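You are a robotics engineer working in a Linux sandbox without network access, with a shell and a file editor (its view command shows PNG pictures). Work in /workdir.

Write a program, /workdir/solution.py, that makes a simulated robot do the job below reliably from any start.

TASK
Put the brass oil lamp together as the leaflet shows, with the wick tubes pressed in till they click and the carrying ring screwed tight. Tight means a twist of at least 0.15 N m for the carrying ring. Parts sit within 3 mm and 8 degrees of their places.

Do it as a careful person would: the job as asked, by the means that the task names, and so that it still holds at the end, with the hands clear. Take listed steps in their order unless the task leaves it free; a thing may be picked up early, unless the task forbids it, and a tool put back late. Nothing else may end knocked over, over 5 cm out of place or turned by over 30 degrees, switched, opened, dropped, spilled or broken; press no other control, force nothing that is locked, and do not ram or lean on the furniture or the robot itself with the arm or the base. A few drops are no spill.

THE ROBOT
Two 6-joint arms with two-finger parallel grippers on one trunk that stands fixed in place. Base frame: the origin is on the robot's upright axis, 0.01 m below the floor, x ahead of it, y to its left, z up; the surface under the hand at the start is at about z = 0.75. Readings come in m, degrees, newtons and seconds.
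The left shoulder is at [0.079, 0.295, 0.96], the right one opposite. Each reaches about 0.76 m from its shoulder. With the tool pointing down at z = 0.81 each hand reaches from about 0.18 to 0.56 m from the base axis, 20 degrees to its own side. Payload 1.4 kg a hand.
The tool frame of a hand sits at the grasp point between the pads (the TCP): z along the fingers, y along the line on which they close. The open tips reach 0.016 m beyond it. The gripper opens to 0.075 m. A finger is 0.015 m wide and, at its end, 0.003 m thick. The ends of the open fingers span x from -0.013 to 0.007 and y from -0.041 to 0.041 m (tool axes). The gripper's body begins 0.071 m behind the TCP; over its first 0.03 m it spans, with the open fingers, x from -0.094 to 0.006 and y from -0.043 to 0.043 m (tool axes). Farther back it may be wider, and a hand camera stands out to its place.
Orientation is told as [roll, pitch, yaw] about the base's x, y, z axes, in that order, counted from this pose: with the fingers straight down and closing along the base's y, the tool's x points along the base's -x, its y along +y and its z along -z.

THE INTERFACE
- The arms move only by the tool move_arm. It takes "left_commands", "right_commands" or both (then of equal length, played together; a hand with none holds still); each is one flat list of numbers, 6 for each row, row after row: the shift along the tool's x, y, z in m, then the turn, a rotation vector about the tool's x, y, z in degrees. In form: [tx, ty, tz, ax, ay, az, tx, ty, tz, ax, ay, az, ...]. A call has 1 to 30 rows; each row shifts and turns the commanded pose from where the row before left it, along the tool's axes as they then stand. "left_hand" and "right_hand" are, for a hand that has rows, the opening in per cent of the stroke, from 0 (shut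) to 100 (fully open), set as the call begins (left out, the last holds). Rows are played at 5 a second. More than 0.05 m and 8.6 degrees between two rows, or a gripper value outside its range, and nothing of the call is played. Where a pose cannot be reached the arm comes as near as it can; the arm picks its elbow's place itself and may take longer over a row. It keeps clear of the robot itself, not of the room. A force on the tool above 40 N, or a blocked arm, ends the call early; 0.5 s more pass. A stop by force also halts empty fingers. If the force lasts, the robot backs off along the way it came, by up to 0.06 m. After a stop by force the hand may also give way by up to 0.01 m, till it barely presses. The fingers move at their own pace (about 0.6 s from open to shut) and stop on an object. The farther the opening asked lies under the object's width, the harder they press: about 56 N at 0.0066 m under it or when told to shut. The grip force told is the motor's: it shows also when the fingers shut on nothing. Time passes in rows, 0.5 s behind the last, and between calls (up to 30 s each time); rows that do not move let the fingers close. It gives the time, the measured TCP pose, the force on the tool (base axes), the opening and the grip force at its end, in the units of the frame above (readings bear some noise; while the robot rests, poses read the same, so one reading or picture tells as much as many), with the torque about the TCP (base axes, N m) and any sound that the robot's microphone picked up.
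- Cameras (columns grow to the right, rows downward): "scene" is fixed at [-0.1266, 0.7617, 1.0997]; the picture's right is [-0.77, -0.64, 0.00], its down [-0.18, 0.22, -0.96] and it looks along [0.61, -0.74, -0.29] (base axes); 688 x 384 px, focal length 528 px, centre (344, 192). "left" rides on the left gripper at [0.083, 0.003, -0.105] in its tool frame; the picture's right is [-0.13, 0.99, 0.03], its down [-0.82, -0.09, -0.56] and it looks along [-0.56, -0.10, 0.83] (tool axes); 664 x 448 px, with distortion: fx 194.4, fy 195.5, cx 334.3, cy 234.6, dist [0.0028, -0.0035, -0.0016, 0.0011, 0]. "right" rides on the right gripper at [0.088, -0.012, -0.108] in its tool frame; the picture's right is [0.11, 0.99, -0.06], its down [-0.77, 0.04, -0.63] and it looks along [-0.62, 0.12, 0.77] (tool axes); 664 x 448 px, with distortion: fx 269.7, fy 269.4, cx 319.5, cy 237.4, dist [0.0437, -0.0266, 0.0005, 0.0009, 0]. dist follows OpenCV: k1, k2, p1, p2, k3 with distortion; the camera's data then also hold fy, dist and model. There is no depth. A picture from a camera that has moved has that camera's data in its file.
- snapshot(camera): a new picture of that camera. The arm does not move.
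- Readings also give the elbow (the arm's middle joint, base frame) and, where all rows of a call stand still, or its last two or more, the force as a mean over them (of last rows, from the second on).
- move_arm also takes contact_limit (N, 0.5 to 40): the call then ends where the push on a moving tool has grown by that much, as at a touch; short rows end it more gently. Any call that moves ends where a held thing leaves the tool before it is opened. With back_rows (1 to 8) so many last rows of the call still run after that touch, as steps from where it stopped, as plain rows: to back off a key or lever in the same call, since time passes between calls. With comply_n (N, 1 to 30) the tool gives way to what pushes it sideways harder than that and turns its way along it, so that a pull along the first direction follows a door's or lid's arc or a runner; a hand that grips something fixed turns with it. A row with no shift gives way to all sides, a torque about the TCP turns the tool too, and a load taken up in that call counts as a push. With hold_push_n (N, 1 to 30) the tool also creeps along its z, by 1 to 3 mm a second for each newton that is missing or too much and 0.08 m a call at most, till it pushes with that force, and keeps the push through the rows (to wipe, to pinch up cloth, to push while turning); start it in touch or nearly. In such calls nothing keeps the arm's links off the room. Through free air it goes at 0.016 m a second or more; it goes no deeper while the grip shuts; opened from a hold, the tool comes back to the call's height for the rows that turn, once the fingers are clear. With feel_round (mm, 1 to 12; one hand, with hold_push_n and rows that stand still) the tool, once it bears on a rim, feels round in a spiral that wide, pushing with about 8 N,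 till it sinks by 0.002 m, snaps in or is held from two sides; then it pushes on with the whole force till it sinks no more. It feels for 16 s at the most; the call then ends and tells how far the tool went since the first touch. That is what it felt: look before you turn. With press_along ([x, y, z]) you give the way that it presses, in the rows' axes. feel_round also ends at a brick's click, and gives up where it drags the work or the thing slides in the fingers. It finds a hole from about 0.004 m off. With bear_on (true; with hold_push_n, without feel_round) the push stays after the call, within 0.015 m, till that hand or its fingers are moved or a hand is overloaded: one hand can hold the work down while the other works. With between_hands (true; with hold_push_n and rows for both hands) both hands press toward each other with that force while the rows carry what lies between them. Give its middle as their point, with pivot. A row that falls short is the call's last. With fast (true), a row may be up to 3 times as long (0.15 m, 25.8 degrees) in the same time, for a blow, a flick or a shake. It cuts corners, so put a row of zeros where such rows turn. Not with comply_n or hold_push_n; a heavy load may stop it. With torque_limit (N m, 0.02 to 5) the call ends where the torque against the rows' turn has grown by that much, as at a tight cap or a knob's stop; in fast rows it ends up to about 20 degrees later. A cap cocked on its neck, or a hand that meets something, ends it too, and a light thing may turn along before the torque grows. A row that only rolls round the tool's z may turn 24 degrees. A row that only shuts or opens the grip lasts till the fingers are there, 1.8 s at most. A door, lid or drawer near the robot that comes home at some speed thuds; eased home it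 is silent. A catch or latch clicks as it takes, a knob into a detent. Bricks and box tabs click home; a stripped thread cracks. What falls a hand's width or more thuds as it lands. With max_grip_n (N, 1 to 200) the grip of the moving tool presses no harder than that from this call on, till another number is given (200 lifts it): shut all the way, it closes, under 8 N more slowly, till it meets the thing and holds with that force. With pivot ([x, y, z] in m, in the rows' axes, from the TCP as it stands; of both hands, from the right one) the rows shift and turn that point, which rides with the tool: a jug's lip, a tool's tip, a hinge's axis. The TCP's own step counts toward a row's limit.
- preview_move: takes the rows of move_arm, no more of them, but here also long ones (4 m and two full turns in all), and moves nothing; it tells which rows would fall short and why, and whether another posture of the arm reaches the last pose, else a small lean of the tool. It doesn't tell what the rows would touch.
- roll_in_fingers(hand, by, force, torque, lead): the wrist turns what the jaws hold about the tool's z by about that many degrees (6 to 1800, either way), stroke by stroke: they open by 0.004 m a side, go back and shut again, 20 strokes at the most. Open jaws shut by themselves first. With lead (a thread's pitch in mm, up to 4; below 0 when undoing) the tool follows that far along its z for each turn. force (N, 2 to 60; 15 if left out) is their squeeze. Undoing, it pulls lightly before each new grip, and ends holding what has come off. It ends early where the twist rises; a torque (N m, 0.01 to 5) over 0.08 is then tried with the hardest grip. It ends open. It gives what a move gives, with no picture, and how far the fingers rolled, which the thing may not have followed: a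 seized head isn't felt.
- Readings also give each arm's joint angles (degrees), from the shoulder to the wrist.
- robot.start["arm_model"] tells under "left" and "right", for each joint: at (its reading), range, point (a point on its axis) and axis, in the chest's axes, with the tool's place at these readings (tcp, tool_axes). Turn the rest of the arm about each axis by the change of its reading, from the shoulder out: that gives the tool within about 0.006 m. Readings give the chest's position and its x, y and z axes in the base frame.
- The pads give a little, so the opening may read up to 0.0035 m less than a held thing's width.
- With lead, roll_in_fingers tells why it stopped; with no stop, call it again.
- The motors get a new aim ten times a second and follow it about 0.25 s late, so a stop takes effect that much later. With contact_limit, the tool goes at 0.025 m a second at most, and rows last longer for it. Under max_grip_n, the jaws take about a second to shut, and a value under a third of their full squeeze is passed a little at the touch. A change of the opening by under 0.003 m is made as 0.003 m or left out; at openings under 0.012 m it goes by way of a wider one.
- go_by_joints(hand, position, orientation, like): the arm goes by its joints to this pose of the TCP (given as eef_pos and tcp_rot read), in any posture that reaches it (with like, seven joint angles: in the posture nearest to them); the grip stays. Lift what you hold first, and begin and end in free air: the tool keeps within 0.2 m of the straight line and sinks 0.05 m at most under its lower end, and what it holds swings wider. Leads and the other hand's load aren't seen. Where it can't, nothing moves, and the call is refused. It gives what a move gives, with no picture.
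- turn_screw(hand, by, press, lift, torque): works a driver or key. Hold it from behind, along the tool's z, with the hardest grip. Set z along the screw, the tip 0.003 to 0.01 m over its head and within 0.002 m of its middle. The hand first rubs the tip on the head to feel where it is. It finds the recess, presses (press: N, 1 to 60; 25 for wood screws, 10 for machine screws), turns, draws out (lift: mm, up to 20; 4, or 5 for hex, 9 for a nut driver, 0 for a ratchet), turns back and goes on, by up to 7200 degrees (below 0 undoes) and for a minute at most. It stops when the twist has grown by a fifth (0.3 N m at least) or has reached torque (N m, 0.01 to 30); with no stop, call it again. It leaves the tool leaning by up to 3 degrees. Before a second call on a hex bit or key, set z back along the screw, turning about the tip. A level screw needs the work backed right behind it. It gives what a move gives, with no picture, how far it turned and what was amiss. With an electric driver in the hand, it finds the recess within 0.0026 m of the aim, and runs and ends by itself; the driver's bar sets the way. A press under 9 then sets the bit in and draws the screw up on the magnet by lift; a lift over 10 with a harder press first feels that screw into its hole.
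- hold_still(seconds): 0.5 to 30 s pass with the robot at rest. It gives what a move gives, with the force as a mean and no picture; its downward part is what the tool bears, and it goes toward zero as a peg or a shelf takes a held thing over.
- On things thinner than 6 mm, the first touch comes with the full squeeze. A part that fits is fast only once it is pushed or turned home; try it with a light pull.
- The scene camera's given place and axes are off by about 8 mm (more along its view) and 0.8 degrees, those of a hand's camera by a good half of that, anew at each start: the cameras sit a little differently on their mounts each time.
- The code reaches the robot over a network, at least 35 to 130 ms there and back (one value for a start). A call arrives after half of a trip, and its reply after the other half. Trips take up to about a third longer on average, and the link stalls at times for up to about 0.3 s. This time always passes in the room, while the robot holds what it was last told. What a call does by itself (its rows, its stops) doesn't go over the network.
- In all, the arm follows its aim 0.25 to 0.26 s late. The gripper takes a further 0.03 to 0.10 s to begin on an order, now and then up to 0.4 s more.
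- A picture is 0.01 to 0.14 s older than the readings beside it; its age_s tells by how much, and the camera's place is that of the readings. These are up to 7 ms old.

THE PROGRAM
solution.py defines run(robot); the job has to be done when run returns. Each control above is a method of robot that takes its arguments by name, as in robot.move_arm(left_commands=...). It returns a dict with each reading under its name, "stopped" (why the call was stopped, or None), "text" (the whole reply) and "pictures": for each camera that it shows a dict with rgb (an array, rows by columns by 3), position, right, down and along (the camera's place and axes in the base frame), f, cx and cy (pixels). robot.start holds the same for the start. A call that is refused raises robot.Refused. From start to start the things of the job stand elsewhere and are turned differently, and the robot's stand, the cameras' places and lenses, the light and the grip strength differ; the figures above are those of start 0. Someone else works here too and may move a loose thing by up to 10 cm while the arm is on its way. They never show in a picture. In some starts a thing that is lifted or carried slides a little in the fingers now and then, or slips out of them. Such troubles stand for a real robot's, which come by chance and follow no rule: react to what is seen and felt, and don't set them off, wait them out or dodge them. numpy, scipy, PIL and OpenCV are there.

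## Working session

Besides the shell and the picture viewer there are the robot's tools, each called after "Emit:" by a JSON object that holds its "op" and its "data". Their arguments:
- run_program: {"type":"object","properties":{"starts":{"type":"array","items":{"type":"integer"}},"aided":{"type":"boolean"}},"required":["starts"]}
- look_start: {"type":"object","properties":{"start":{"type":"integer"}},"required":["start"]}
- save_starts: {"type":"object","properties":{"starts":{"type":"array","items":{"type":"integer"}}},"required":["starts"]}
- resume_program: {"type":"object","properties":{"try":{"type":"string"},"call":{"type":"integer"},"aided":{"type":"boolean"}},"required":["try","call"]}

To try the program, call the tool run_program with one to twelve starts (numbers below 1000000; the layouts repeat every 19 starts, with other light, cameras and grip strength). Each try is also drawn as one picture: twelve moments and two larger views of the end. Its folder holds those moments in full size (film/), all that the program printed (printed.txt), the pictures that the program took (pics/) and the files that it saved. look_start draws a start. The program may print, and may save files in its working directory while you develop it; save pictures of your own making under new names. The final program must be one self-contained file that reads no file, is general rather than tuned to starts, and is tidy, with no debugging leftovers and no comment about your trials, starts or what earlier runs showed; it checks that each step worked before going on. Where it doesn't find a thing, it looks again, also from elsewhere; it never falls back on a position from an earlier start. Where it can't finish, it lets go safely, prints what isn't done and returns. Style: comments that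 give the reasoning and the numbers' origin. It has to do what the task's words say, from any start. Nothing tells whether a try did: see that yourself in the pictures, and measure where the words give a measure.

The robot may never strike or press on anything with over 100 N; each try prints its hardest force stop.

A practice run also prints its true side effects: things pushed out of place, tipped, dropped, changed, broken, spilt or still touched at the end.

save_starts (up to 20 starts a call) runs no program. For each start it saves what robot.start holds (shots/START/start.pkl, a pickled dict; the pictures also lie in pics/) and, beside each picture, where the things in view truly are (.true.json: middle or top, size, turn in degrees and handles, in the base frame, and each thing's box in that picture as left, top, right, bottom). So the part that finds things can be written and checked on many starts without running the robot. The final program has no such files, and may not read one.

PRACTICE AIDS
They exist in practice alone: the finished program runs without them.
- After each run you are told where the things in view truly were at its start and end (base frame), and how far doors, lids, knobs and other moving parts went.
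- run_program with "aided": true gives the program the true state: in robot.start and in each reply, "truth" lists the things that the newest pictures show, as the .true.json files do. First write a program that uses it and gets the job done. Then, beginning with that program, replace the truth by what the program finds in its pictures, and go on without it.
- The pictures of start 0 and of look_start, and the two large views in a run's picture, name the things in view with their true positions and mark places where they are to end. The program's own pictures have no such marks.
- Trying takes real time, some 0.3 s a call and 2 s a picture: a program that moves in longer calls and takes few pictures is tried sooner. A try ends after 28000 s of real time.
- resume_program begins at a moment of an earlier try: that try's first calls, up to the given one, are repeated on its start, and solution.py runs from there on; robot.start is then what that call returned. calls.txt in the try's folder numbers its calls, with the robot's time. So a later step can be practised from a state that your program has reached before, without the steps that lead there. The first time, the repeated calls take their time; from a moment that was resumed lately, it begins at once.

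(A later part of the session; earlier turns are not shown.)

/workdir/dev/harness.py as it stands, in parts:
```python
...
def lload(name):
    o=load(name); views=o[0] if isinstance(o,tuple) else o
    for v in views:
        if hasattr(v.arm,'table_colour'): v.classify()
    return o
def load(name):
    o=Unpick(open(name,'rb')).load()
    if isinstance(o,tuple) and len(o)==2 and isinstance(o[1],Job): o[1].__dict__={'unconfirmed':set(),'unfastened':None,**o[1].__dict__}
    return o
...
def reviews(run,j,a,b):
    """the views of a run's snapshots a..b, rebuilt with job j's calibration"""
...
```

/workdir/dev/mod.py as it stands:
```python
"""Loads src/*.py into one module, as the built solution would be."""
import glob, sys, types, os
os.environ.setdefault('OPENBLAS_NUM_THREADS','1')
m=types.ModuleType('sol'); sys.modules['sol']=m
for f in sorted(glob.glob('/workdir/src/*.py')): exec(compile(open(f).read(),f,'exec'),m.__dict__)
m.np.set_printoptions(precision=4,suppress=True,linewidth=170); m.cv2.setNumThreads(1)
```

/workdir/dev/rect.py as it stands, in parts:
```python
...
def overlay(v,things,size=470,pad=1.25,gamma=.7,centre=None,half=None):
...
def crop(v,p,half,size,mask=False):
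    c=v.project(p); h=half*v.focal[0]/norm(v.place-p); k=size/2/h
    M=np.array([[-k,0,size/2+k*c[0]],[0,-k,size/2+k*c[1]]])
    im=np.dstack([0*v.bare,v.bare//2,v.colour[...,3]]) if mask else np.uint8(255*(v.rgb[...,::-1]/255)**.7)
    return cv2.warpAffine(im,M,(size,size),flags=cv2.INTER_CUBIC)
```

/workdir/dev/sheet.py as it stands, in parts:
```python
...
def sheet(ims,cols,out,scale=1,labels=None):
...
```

```bash
cd /workdir/dev && cat harness.py && cat > t_a.py <<'EOF'
from rect import *
views,lamp,parts=lload('/workdir/runs/039_start12/d_0562_cf_tube.pkl')
call,j=load('/workdir/runs/039_start12/ck_setback3.pkl')
vs=reviews('039_start12',j,562,573)
t=lamp[-1]
ims=[]
for v in views+vs:
    ims.append(overlay(v,[t]+lamp[:-1],300,centre=t.middle,half=.03))
for v in views+vs:
    ims.append(crop(v,t.middle,.03,300))
for v in views+vs:
    ims.append(crop(v,t.middle,.03,300,True))
sheet(ims,len(views+vs),'/workdir/tmp/s.png')
EOF
python t_a.py
```

```text
import mod; from sol import *; import sys, sol, pickle, time, traceback, os
import resource,ctypes
trim=ctypes.CDLL(None).malloc_trim
class Proxy:
    def __init__(s,robot,n=0): s._r=robot; s.n=n; s.start=robot.start; s.Refused=robot.Refused; s.last=robot.start; s.truth=robot.start.get('truth'); s.f=open('replies.pkl','ab')
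    def __getattr__(s,name):
        f=getattr(s._r,name)
        def g(**k):
            r=f(**k); s.n+=1
            if 'left_eef_pos' in r: s.last=r
            if r.get('truth'): s.truth=r['truth']
            pickle.dump((s.n,name,k,{a:b for a,b in r.items() if a!='pictures'}),s.f); s.f.flush()
            odd={a:b for a,b in r.items() if not a.startswith(('left_','right_','chest','time_s','text','pictures','truth','arm_model','taken','left joints allow','right joints allow')) and b is not None}
            if odd: log('   ',name,odd)
            return r
        return g
P=[None]
def log(*a):
    p=P[0]
    with open('log.txt','a') as f: print('%d %.0fs'%(p.n,p.last['time_s']) if p else '',*a,file=f)
sol.log=log
def begin(robot):
    P[0]=Proxy(robot); return P[0]
class Pick(pickle.Pickler):
    def persistent_id(s,o): return 'robot' if isinstance(o,Proxy) else None
class Unpick(pickle.Unpickler):
    def persistent_load(s,i): return P[0]
def dump(o,name):
    with open(name,'wb') as f: Pick(f).dump(o)
def _view(d):
    v=View.__new__(View); v.__dict__.update(d); return v
def _set(v,d): v.__dict__.update(d)
class Light(Pick):
    def reducer_override(s,o):
        if isinstance(o,Landmarks): return type(None),()
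        if isinstance(o,View): return _view,({k:x for k,x in o.__dict__.items() if k not in('colour','bare','descriptors','bearings','blur')},)
        return NotImplemented
def light(o,name):
    with open('d_%04d_%s.pkl'%(P[0].n if P[0] else 0,name),'wb') as f: Light(f).dump(o)
sol.dump=light
def lload(name):
    o=load(name); views=o[0] if isinstance(o,tuple) else o
    for v in views:
        if hasattr(v.arm,'table_colour'): v.classify()
    return o
def load(name):
    o=Unpick(open(name,'rb')).load()
    if isinstance(o,tuple) and len(o)==2 and isinstance(o[1],Job): o[1].__dict__={'unconfirmed':set(),'unfastened':None,**o[1].__dict__}
    return o
sol.checkpoint=checkpoint
def resume(robot,path):
    begin(robot); n,o=load('/workdir/runs/'+path); P[0].n=n; return o
def replies(p):
    R=[];f=open(p,'rb')
    try:
        while 1: R.append(pickle.load(f))
    except EOFError: return R
import glob
def cal(s):
    return load(sorted(glob.glob(f'/workdir/runs/*_start{s}/ck_cal.pkl'))[-1])[1]
STARTS=(0,2,3,5,10,11,14,15,16,17,18)
def stock(s):
    return load(sorted(glob.glob(f'/workdir/runs/*_start{s}/ck_stock.pkl'))[-1])[1]
def job(robot,path):
    j=resume(robot,path); j.__class__=Job; j.rig.robot=P[0]; J[0]=j; return j
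J=[None]
def guarded(f):
    def run(robot):
        try: f(robot)
        except Exception as e:
            log('CRASH',repr(e),[f'{os.path.basename(x.filename)}:{x.lineno}' for x in traceback.extract_tb(e.__traceback__)])
            if J[0]: checkpoint(J[0],'crash')
    return run
import fcntl
G=[]
def gate(n=4):
    """at most n programs in the memory-hungry stage; leaves at checkpoint 'stock'"""
    import select
    while not G:
        for k in range(n):
            f=open(f'/workdir/tmp/gate{k}','w')
            try: fcntl.flock(f,fcntl.LOCK_EX|fcntl.LOCK_NB); G.append(f); break
            except OSError: f.close()
        else: select.select([],[],[],2)
import json
def reviews(run,j,a,b):
    """the views of a run's snapshots a..b, rebuilt with job j's calibration"""
    out=[]; files=iter(sorted(glob.glob(f'/workdir/runs/{run}/pics/*.png'),key=lambda f:int(os.path.basename(f).split('_')[0]))[3:])
    for n,name,k,r in replies(f'/workdir/runs/{run}/replies.pkl'):
        if n>b: break
        if name=='snapshot': f=next(files)
        if 'left_eef_pos' in r and n>a-8:
            for arm in j.arms:
                q=arm.q; arm.read(r); arm.slack=np.where(abs(arm.q-q)>.01,np.sign(arm.q-q),arm.slack)
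        if n>=a and name=='snapshot':
            c=k['camera']; assert c in f
            pic=dict(json.load(open(f[:-3]+'json')),rgb=cv2.imread(f)[...,::-1])
            class R:
                def snapshot(s,camera): return {'pictures':{c:pic}}
            j.rig.robot=R(); out.append(j.rig.look(j.arms[c=='right'])); out[-1].n=n
    return out
```

View /workdir/tmp/s.png

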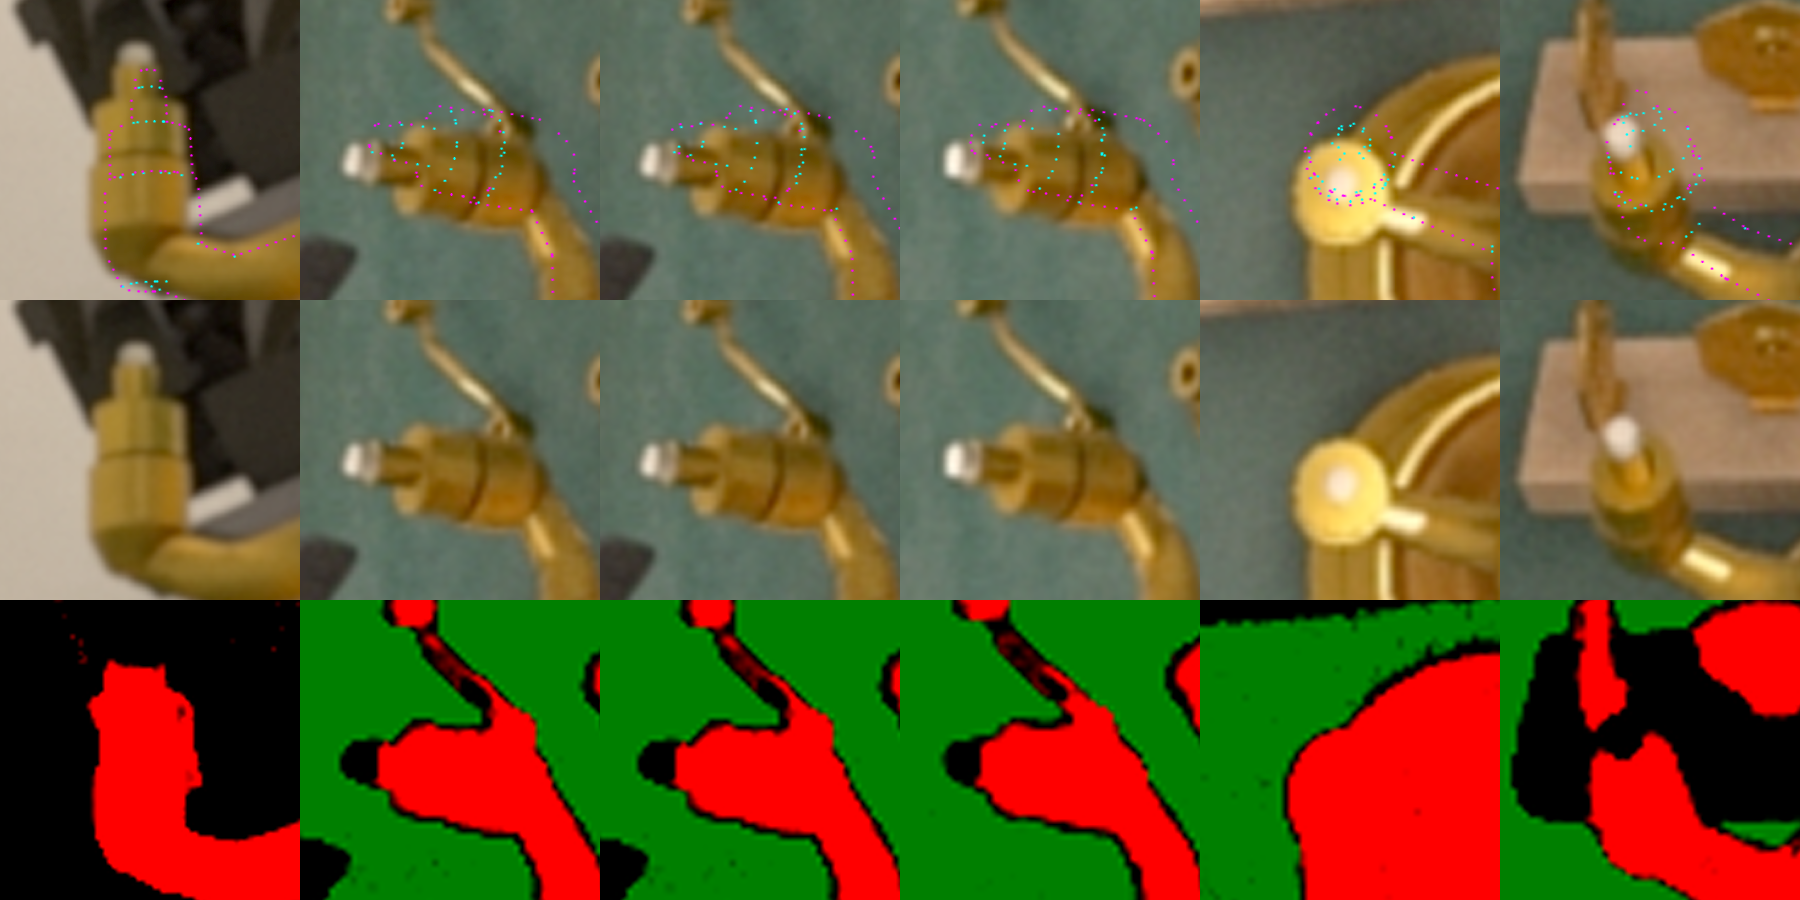

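```bash
cd /workdir && sed -n '771,798p;855,874p;950,984p;1318,1339p' runs/039_start12/log.txt | grep -vE "guesses|densest|hunt|sought" | cut -c1-170
```

```text
3219 4742s RETRY the tube does not go in
3230 4766s     move_arm {'left hand out of reach, approached as far as the arm can': 'row 17 (row 17: the arm would meet the other arm; short by 0.014 m and 0.0 degrees)'
3232 4767s     move_arm {'left hand out of reach, approached as far as the arm can': 'row 1 (row 1: the arm would meet the other arm; short by 0.006 m and 2.0 degrees)'}
3237 4776s     move_arm {'left hand out of reach, approached as far as the arm can': 'row 10 (row 10: the arm would meet the other arm; short by 0.007 m and 5.0 degrees)'
3239 4779s     move_arm {'left hand out of reach, approached as far as the arm can': 'row 9 (row 9: the arm would meet the other arm; short by 0.008 m and 3.0 degrees)'}
3244 4788s     move_arm {'left hand out of reach, approached as far as the arm can': 'row 10 (row 10: the arm would meet the other arm; short by 0.003 m and 2.0 degrees)'
3247 4795s    yaw font 9.0 132.3
3251 4809s mass 0.009878010185644392
3252 4809s RETRY no place to watch from
3261 4828s     move_arm {'left hand out of reach, approached as far as the arm can': 'row 17 (row 17: the arm would meet the other arm; short by 0.011 m and 0.0 degrees)'
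3263 4832s     move_arm {'left hand out of reach, approached as far as the arm can': 'row 9 (row 9: the arm would meet the other arm; short by 0.009 m and 1.0 degrees)'}
3264 4832s     move_arm {'left hand out of reach, approached as far as the arm can': 'row 1 (row 1: the arm would meet the other arm; short by 0.012 m and 3.0 degrees)'}
3266 4834s     move_arm {'left hand out of reach, approached as far as the arm can': 'row 1 (row 1: the arm would meet the other arm; short by 0.028 m and 6.0 degrees)'}
3268 4836s     move_arm {'left hand out of reach, approached as far as the arm can': 'row 1 (row 1: the arm would meet the other arm; short by 0.01 m and 4.0 degrees)'}
3270 4837s     move_arm {'left hand out of reach, approached as far as the arm can': 'row 1 (row 1: the arm would meet the other arm; short by 0.007 m and 4.0 degrees)'}
3272 4839s     move_arm {'left hand out of reach, approached as far as the arm can': 'row 1 (row 1: the arm would meet the other arm; short by 0.004 m and 4.0 degrees)'}
3274 4841s     move_arm {'left hand out of reach, approached as far as the arm can': 'row 7 (row 7: the arm would meet the other arm; short by 0.004 m and 4.0 degrees)'}
3276 4846s     move_arm {'left hand out of reach, approached as far as the arm can': 'row 13 (row 13: the arm would meet the other arm; short by 0.005 m and 0.0 degrees)'
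3278 4849s     move_arm {'left hand out of reach, approached as far as the arm can': 'row 9 (row 9: the arm would meet the other arm; short by 0.016 m and 2.0 degrees)', 
3282 4855s     move_arm {'left hand out of reach, approached as far as the arm can': 'row 5 (row 5: the arm would meet the other arm; short by 0.012 m and 6.0 degrees)'}
3284 4858s     move_arm {'left hand out of reach, approached as far as the arm can': 'row 8 (row 8: the arm would meet the other arm; short by 0.007 m and 3.0 degrees)'}
3286 4860s     move_arm {'left hand out of reach, approached as far as the arm can': 'row 2 (row 2: the arm would meet the other arm; short by 0.008 m and 4.0 degrees)'}
3289 4864s    yaw font 0.0 131.5
3291 4871s     move_arm {'the right forearm leant on something, up to 5 N': ''}
3293 4878s mass 0.007490117240457807
3294 4878s RETRY no place to watch from
3296 4881s SETBACK the tube is not put in 
3296 4881s checkpoint setback6 rss 474 117 cpu 311 01:06
3783 5654s plan tube [0.598 0.009 0.752] 90 ('right', 3.95, (0, 0, 15.5), -42, array([ 0.447, -0.128,  0.88 ]), 0)
3789 5667s refit tube [ 0.5 -1.5 -0.2] [0.4  0.37]
3789 5667s plan tube [0.599 0.008 0.752] 90 ('right', 3.92, (0, 0, 15.5), -42, array([ 0.447, -0.128,  0.88 ]), 0)
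3794 5680s refit tube [ 0.1  0.2 -0.3] [0.38 0.4  0.5 ]
3799 5687s   arrived [-0.6  0.9  0.3] [ -5.9   3.5 -42.5]
3801 5689s   closed 0.015 [ -1.5   1.4  -0.3   3.  -21.1  -3.3]
3804 5698s mass 0.0067051959620014505
3805 5698s RETRY no place to watch from
3814 5716s     move_arm {'left hand out of reach, approached as far as the arm can': 'row 11 (row 11: the arm would meet the other arm; short by 0.011 m and 5.0 degrees)'
3816 5719s     move_arm {'left hand out of reach, approached as far as the arm can': 'row 8 (row 8: the arm would meet the other arm; short by 0.016 m and 5.0 degrees)'}
3824 5731s     move_arm {'left hand out of reach, approached as far as the arm can': 'row 18 (row 18: the arm would meet the other arm; short by 0.006 m and 3.0 degrees)'
3826 5733s     move_arm {'left hand out of reach, approached as far as the arm can': 'row 2 (row 2: the arm would meet the other arm; short by 0.012 m and 6.0 degrees)'}
3829 5739s    yaw font 2.0 131.8
3833 5753s mass 0.006023362360869792
3834 5753s RETRY no place to watch from
3850 5784s    yaw font -1.0 131.1
3854 5797s mass 0.0053621718163889545
3855 5797s RETRY no place to watch from
3857 5800s SETBACK the tube is not put in 
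3857 5800s checkpoint setback7 rss 474 117 cpu 356 01:18
4406 6661s measure [ 0.3 -0.6  0.2  4.5  0.7 -1.7] lamp [-0.1  0.1  0.1 -7.1] [0.5 0. ] [0.65 0.27]
4406 6661s missed [  8.4  -8.6  24.7 -83.5 -62.2  28. ] [-2.5 -1.7  4.1]
4409 6663s measure [ 0.2 -0.3  0.2 -3.3 -1.1 -0.7] lamp [-0.3  0.1 -0.2  1.9] [0.48 0.  ] [0.65 0.32]
4415 6671s trimmed [  7.1  -5.5  23.6 -48.7 -44.2   3.8]
4416 6672s entered [  9.7  -9.3  25.1 -88.7 -60.    7.3] [-1.9 -1.5  3.6]
4418 6672s measure [ -0.4   0.8   0.4 -21.9 -11.9   1.1] lamp [-0.1 -0.5 -0.   1.2] [0.51 0.  ] [0.72 0.29]
4418 6672s missed [   9.4   -8.1   25.5 -110.6  -71.9    7.3] [-1.9 -1.5  3.6]
4421 6675s measure [-0.1  0.1  0.1 -5.9 -1.9 -0.9] lamp [ 0.   0.4 -0.1 -1. ] [0.49 0.  ] [0.72 0.21]
4427 6682s trimmed [  6.  -3.  24. -57. -54.  15.]
4428 6684s entered [  8.8  -6.3  25.6 -87.1 -69.9  16.2] [-1.9 -0.8  4.3]
4430 6684s measure [ 0.1 -0.   0.   1.   2.6 -0.3] lamp [-0.1  0.3 -0.2 15.2] [0.53 0.  ] [0.73 0.2 ]
4430 6684s RETRY the lamp is not where it was
4448 6722s    yaw font -10.0 119.9
4452 6734s mass 0.004019804826785799
4453 6734s RETRY no place to watch from
4469 6766s    yaw font -1.0 117.1
4473 6778s mass 0.004192574003366868
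4478 6784s measure [  0.   -0.7  -1.6 -16.7  -6.3   0. ] lamp [-0.8  0.8 -0.6 27.6] [0.43 0.34] [0.59 0.48]
4481 6786s measure [-0.2 -0.   0.6 -0.3 -3.2  0.7] lamp [ 1.3  0.6 -1.6 14.1] [0.51 0.36] [0.58 0.34]
4487 6793s trimmed [ -0.6   3.   16.1  65.1  16.2 -35.2]
4488 6795s entered [ -2.3   5.7  16.2  87.2  36.9 -40.2] [-1.9 -0.1  4.5]
4490 6795s measure [-0.2  0.3  0.1 -7.  -0.   1.7] lamp [ 0.  -0.4 -0.9 11.7] [0.6  0.38] [0.6  0.23]
4490 6795s missed [ -2.2   5.8  17.2  80.   37.3 -50.3] [-1.9 -0.1  4.5]
4493 6797s measure [ 0.2 -0.5  0.3 10.8  6.9 -0.3] lamp [-0.  -0.3 -0.5  1. ] [0.56 0.41] [0.66 0.2 ]
4499 6805s trimmed [ -1.2   6.   17.7  74.6  25.9 -19.4]
4500 6806s entered [ -4.1  10.   18.2 105.3  57.2 -26.1] [-3.2 -1.   3.9]
4502 6806s measure [  0.   -0.1  -0.7 -15.   -1.4   0.7] lamp [-0.2  0.4  0.5 10.3] [0.67 0.38] [0.63 0.23]
4502 6806s missed [ -3.5   9.   17.   89.9  56.1 -36. ] [-3.2 -1.   3.9]
4505 6809s measure [-0.2  0.   0.2  2.  -2.5  0.6] lamp [ 0.3 -0.3 -0.7  6.8] [0.54 0.43] [0.63 0.22]
4511 6816s trimmed [ -0.1   4.2  17.6  61.8  10.2 -27.1]
4512 6818s entered [ -2.3   7.   18.1  89.1  36.8 -35.2] [-2.2 -1.4  3.9]
4514 6818s measure [ -0.1   0.4  -0.4 -14.1  -4.9  -0.1] lamp [-0.1 -0.6  0.5  3. ] [0.69 0.44] [0.65 0.19]
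4514 6818s RETRY the lamp is not where it was
4516 6821s SETBACK the tube is not put in 
4516 6821s checkpoint setback8 rss 474 123 cpu 407 01:33
6068 9143s missed [  4.3  -0.9  15.  -52.3 -24.5   4.5] [-0.5  0.2  2. ]
6071 9146s measure [ 0.1 -0.1  0.2 -0.2  3.9  0.7] lamp [ 1.2  0.7 -3.  -0.5] [-0.06  0.38] [0.17 0.24]
6077 9153s trimmed [  0.7  -3.8  17.8 -31.4  -1.4 -22.3]
6078 9155s entered [  1.5  -4.   17.9 -35.4  -4.5 -23.3] [-2.3  3.4  2. ]
6080 9155s measure [-0.2  0.1 -0.1 -0.4 -3.2 -3.1] lamp [-0.2 -0.2 -0.  13.5] [-0.05  0.45] [0.18 0.2 ]
6080 9155s missed [  0.9  -4.4  17.9 -35.7  -7.9 -40. ] [-2.3  3.4  2. ]
6083 9157s measure [-0.1 -0.  -0.6  5.4 -4.8 -0.7] lamp [ 1.1 -0.6 -0.8 12. ] [-0.02  0.37] [0.27 0.18]
6083 9157s RETRY the lamp is not where it was
6101 9188s    yaw font -7.0 48.1
6105 9200s mass 0.022373600857815007
6110 9204s measure [ 0.4 -0.2  0.2 -2.3 12.  -0.3] lamp [-0.8  1.1  1.2 -5.6] [0.12 0.43] [0.33 0.18]
6110 9204s RETRY the lamp is not where it was
6128 9233s    yaw font -12.0 38.1
6132 9246s mass 0.02136785835103617
6137 9249s measure [ 0.2 -1.2  0.3 12.9  4.5  0.1] lamp [ 1.2  0.7  0.9 -4.9] [0.62 0.38] [0.73 0.15]
6137 9249s RETRY the lamp is not where it was
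6139 9252s SETBACK the tube is not put in 
6139 9252s checkpoint setback11 rss 474 123 cpu 543 02:14
```

```bash
cd /workdir && cat src/60_bench.py src/62_stock.py
```

```text
# ------------------------------------------------------------------- bench

# Postures (degrees) that turn every joint widely while the camera sweeps the table from high up.
SURVEY = rad([(-22, -21, 106, 81, 73, 3), (-26, 35, 51, 65, 64, -72), (-11, 33, 54, 78, 95, -74),
              (29, 38, 51, 84, 123, -62), (41, 30, 50, 78, 89, -57), (15, 19, 84, 76, 124, -80),
              (-8, -9, 122, 14, 113, -93), (27, 7, 97, 62, 133, -46), (59, -1, 116, 23, 136, -60),
              (65, -25, 110, 81, 123, 52), (33, 31, 57, 71, 72, 88), (48, 19, 74, 83, 124, 92),
              (9, -3, 110, 24, 62, 96), (-2, -8, 119, 45, 48, 79), (-34, 21, 76, 83, 55, 37)])
SIGHT = unit([-0.36, 0, 0.93])   # in tool axes: the middle of what the fingers leave free of the picture


def strain(arm, q):
    """How much postures are to be avoided: near a joint's end, a straight or folded elbow, a leaning back."""
    q = np.nan_to_num(q)
    spare = np.stack([arm.leeway(q) - 0.2, q[..., 2] - rad(50), rad(135) - q[..., 2], q[..., 1] + rad(25)], -1)
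    return (np.minimum(spare, 0) ** 2).sum(-1) / 0.2 ** 2


def viewing_distance(radius):
    """From this far, a thing fits into the picture between the open fingers."""
    return 0.155 + 1.3 * min(radius, 0.07)


class Bench:
    """What is known of the table and the parts on it, and the looking that keeps it true."""

    def __init__(self, rig):
        self.rig, self.arms = rig, rig.arms
        self.parts, self.lamp, self.doubted = [], [], []
        self.table, self.scale = None, 0.98

    def survey(self):
        views = []
        for arm in self.arms:
            raised = arm.q - np.eye(6)[1] * max(0.02, 1.02 - arm.tool[2, 3]) / 0.25   # over the rod, by the shoulder
            arm.follow(np.vstack([arm.sweep(arm.q, raised), arm.sweep(raised, PARK)]))
        for arm in self.arms:
            for q in [*SURVEY, PARK]:
                arm.follow(arm.sweep(arm.q, q), rest=3)
                views.append(self.rig.look(arm))
        self.rig.landmarks = Landmarks(views, True)
        dump(views, 'survey')
        checkpoint(self, 'cal')
        return views

    def level(self, views):
        """Tilts the frame so that the parts that rest on the table are equally high."""
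        bases = np.array([[*part.middle[:2], part.lowest] for part in self.parts if part.kind not in ("shield", "ring")])
        centre, weight = np.median(bases, 0), np.ones(len(bases))
        A, heights = np.c_[(bases - centre)[:, :2], weight], bases[:, 2] - centre[2]
        for width in (4, 3, 2, 1, 1):
            plane = np.linalg.solve(A.T * weight @ A + np.diag([0.01, 0.01, 0]), A.T * weight @ heights)
            weight = 1 / (1 + ((A @ plane - heights) / (width * MM)) ** 2) ** 2
        log('level', deg(plane[:2]), ((A @ plane - heights) / MM).round(1))
        level = turned(np.eye(4), swing(unit(np.r_[-plane[:2], 1]), Z), centre)
        for arm in self.arms:
            arm.level = level @ arm.level
        for view in views:
            view.T = level @ view.T
        for part in self.parts:
            part.T = shifted(part.T, apply(level, part.T[:3, 3]) - part.T[:3, 3])
        self.rig.landmarks.points = apply(level, self.rig.landmarks.points)
        self.table.z = centre[2] + plane[2]

    def part(self, kind):
        for part in self.parts:
            if part.kind == kind:
                return part
        raise Failed(f"no {kind} is to be found")

    def loose(self):
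        return [part for part in self.parts if part not in self.lamp + [arm.held for arm in self.arms]]

    def space(self, arm, without=(), alone=False, extra=()):
        """An arm's room as it is; or without some parts, with the other arm parked, with extra things."""
        points = [self.table.points, STAND.surface + (0.015, 0, 0.012)]   # the robot keeps this far off its body
        points += [part.surface for part in (*self.parts, *extra) if part not in (arm.held, *without)]
        load = None if arm.held in (None, *without) else thinned(apply(arm.held.in_hand, arm.held.shape.surface), 0.008)
        return Space(arm, np.vstack(points), self.table.z, load, PARK if alone else self.rig.other(arm).q)

    def travel(self, arm, q, opening=None):
        """If there is no other way, a held part may brush what is near it."""
        for without in ([], [arm.held]):
            space = self.space(arm, without)
            if np.isfinite(q).all() and any(space.travel(q, opening, scatter) for scatter in (0, 0.15, 0.3, 0.08, 0.5)):
                return
        raise Failed(f"no free way for the {arm.name} arm")

    def park(self, arm):
        """Takes an arm out of the way. A held part waits just over where it was taken, with not far to fall."""
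        q = arm.held.lifted if arm.held else PARK
        if norm(arm.q - q) > 0.1:
            self.travel(arm, q)

    def viewpoints(self, arm, point, distance, views, hiders, slant):
        """Postures from which to look at a point: first those that add most to the other views
        and are no farther from straight above it than slant (degrees)."""
        toward, lean, roll, far = grid(compass(18), rad([-15, 0, 15, 30, 45, 60]), rad([-100, -50, 0, 50, 100]), (1, 1.2, 1.5)).T
        eye = arm.camera_mount()[:3, 3]
        T = hand_pose(point, toward, lean, roll) @ pose(-eye - np.outer(far * distance, SIGHT))
        T = T[arm.leeway(arm.inverse(T)) > -0.1]
        q, eyes = arm.joints_for(T, 3), apply(T, eye)

        def knowledge(places):
            rays = (places - point) / distance
            square = (rays ** 2).sum(-1)[..., None, None]
            return (np.eye(3) - rays[..., None] * rays[..., None, :] / square) / square
        known = sum((knowledge(view.place) for view in views), 0.03 * np.eye(3))
        cost = strain(arm, q) + 0.8 * norm((q - arm.q) * JOINT_COST, axis=1) - np.log(np.linalg.det(known + knowledge(eyes)))
        cost += (np.maximum(0, deg(np.arccos(unit(eyes - point)[:, 2])) - slant) / 15) ** 2
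        for view in views:
            cost += 2 * (unit(eyes - point) @ unit(view.place - point) > 0.9)
        for solid, U in hiders:
            cost += 3 * (solid.first_hit(apply(inv(U), point), apply(inv(U), eyes), 2 * MM) < 1)
        order = np.argsort(cost)
        return q[order[arm.leeway(q[order]) > 0.05]]

    def face(self, arm, point, distance, views, hiders, slant):
        """Brings a camera to the best viewpoint that it can get to; tells whether there was one."""
        space = self.space(arm)
        for batch in np.array_split(self.viewpoints(arm, point, distance, views, hiders, slant), 12):
            free = batch[space.clearance(batch, STROKE) > 0.018] if len(batch) else []
            with contextlib.suppress(Failed):
                if any(space.travel(q, STROKE) for q in free[:3]):
                    return True
        return False

    def look(self, arm):
        """Takes a picture, and notes the parts in whose place it shows bare table."""
        view = self.rig.look(arm)
        bare = view.bare * ~view.own_hand(4)
        for part in self.loose() + self.lamp[:1]:
            pixels = view.project(part.core)
            share = np.mean(view.inside(pixels) * sample(bare, pixels)) / 255
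            if part.kind == "foot" and share > 0.1:
                self.trace(part, [view, self.rig.look(self.rig.other(arm))])
            elif share > 0.8 and norm(view.place - part.middle) < 0.45:
                log('doubted', part.kind, part.middle)
                self.doubted.append(part)
        return view

    def trace(self, foot, views):
        """Follows a foot that has been moved, at once, since its rod is in the arms' way."""
        shifts = grid(*[np.arange(-0.132, 0.133, 0.004)] * 2, [0])
        merit = sum(brassiness(view, foot.core + shifts[:, None]) for view in views) - 0.5 * norm(shifts, axis=1)
        shift = shifts[np.argmax(merit)]
        log('trace', shift, merit.max())
        if norm(shift) > 0.01:
            for part in self.lamp or [foot]:
                part.T = shifted(part.T, shift)
            self.doubted.append(foot)

    def close_ups(self, point, distance, count, subject=None, slant=48):
        """Views of a point from several sides, by the nearer of the empty hands."""
        arm, views = min(self.arms, key=lambda arm: (bool(arm.held), norm(arm.root - point))), []
        hiders = [(part.body, part.T) for part in self.parts if part is not subject] + [(STAND, np.eye(4))]
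        hiders = [(solid, T) for solid, T in hiders if solid.depth(apply(inv(T), point)) < -3 * MM]
        self.park(self.rig.other(arm))
        for _ in range(count):
            if self.face(arm, point, distance, views, hiders, slant):
                views.append(self.look(arm))
        if len(views) < 2:
            raise Failed("no room to look from")
        return views
# ------------------------------------------------------------------- stock

class Stock(Bench):
    """Finds the parts, and finds them again when they are no longer where they were."""

    trail = np.array([0.4, 0.0])   # where the search for what is missing begins

    def missing(self):
        return list((Counter(PARTS) - Counter(part.kind for part in self.parts)).elements())

    def add(self, thing):
        if thing:
            log('found', thing.kind, thing.middle.round(3), round(thing.score, 2), 'z', round((thing.lowest - self.table.z) / MM, 1))
            self.parts.append(thing)
            self.table.leave_out(thing)
        return thing

    def lose(self, thing):
        self.parts.remove(thing)
        self.trail = thing.middle

    def evidence(self, views, centre, reach, height):
        centre = np.r_[centre[:2], self.table.z]
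        return Evidence(views, centre - (*reach, 0.008), centre + (*reach, height), self.table.holds)

    def take_stock(self, views):
        learn_table_colours(views)
        self.table = Table(views)
        evidence = self.evidence(views, (0.525, 0), (0.425, 0.85), 0.09)
        self.find_large(views, evidence, [], 0.2)
        self.level(views)
        barren = []
        self.look_closely(evidence, barren, [], self.table.specks())
        self.level([])
        self.look_into_dish(0.35)
        self.trail = barren[0].middle if barren else self.trail

    def find_large(self, views, evidence, fallen, least):
        for kind in self.missing():
            if kind not in SMALL:
                thing = self.add(find_part(views, evidence, [kind], self.parts, self.scale, self.table.z, fallen, least))
                if thing and kind == "foot":   # all parts share one size, which the largest tells best
                    fit(best_views(views, thing.middle, 14), [([thing], freedom(0.003, 0.003, 0.01, 0, 0.03))])
                    self.scale = thing.scale

    def look_closely(self, evidence, barren, fallen, specks=()):
        """Goes to wherever brass is left over, then to any other speck on the table.
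        Places that turn out empty are added to barren."""
        def allowed(places):   # on the table or on something low, and not the leaflet's print
            height, cell = places[..., 2] - self.table.z, self.table.cell(places)
            top = np.maximum(0.02 + self.table.heights[cell], 0.045 * bool(fallen))
            return (-0.003 < height) & (height < np.minimum(top, self.table.margin[cell]))

        while self.missing() and len(barren) < 30:
            evidence.explain(self.parts + barren)
            places = [p for p in specks if all(norm(p - t.middle) > t.shape.radius for t in self.parts + barren)]
            place = next((p for p in (evidence.densest(allowed), *places) if p is not None), None)
            if place is None:
                return
            count, size = len(self.parts), max(shape_of(kind, self.scale).radius for kind in self.missing())
            views = self.close_ups(place, viewing_distance(size), 4 if fallen else 3)
            near = self.evidence(views, place, (1.8 * size,) * 2, 0.08 if fallen else 0.06)
            self.find_large(views, near, fallen, 0.33)
            if set(self.missing()) & set(SMALL):
                thing = find_part(views, near, SMALL, self.parts, self.scale, self.table.z, fallen, 0.33)
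                self.add(thing if thing and allowed(thing.middle) else None)
            if len(self.parts) == count:
                barren.append(Thing("ball", pose(place - 0.014 * Z), 1.3))

    def look_into_dish(self, least):
        if "cap" in self.missing() and "dish" not in self.missing():
            dish = self.part("dish")
            views = self.close_ups(dish.middle, 0.21, 6, dish, 30)
            fit(views, [([dish], freedom(0.003, 0.002, 0.005))], self.parts)
            while "cap" in self.missing():
                merit, cap = search_dish(views, dish, "cap", [part for part in self.parts if part.kind in SMALL])
                cap.score = merit   #dev
                if not self.add(cap if merit > least else None):
                    return

    def hunt(self):
        """Looks for what is missing: round the place where it last was, then all over the table."""
        barren, places = [], grid((0.3, 0.55), np.linspace(-0.48, 0.48, 5))
        for place in [self.trail[:2], *places[np.argsort(norm(places - self.trail[:2], axis=1))]]:
            if not self.missing():
                return
            log('hunt', self.missing(), place)
            views = self.close_ups(np.r_[place, self.table.z], 0.28, 5)
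            evidence = self.evidence(views, place, (0.2, 0.2), 0.09)
            fallen = [kind for kind in self.missing() if kind != "foot"]
            self.find_large(views, evidence, fallen, 0.5)
            self.look_closely(evidence, barren, fallen)
        self.look_into_dish(0.3)
```

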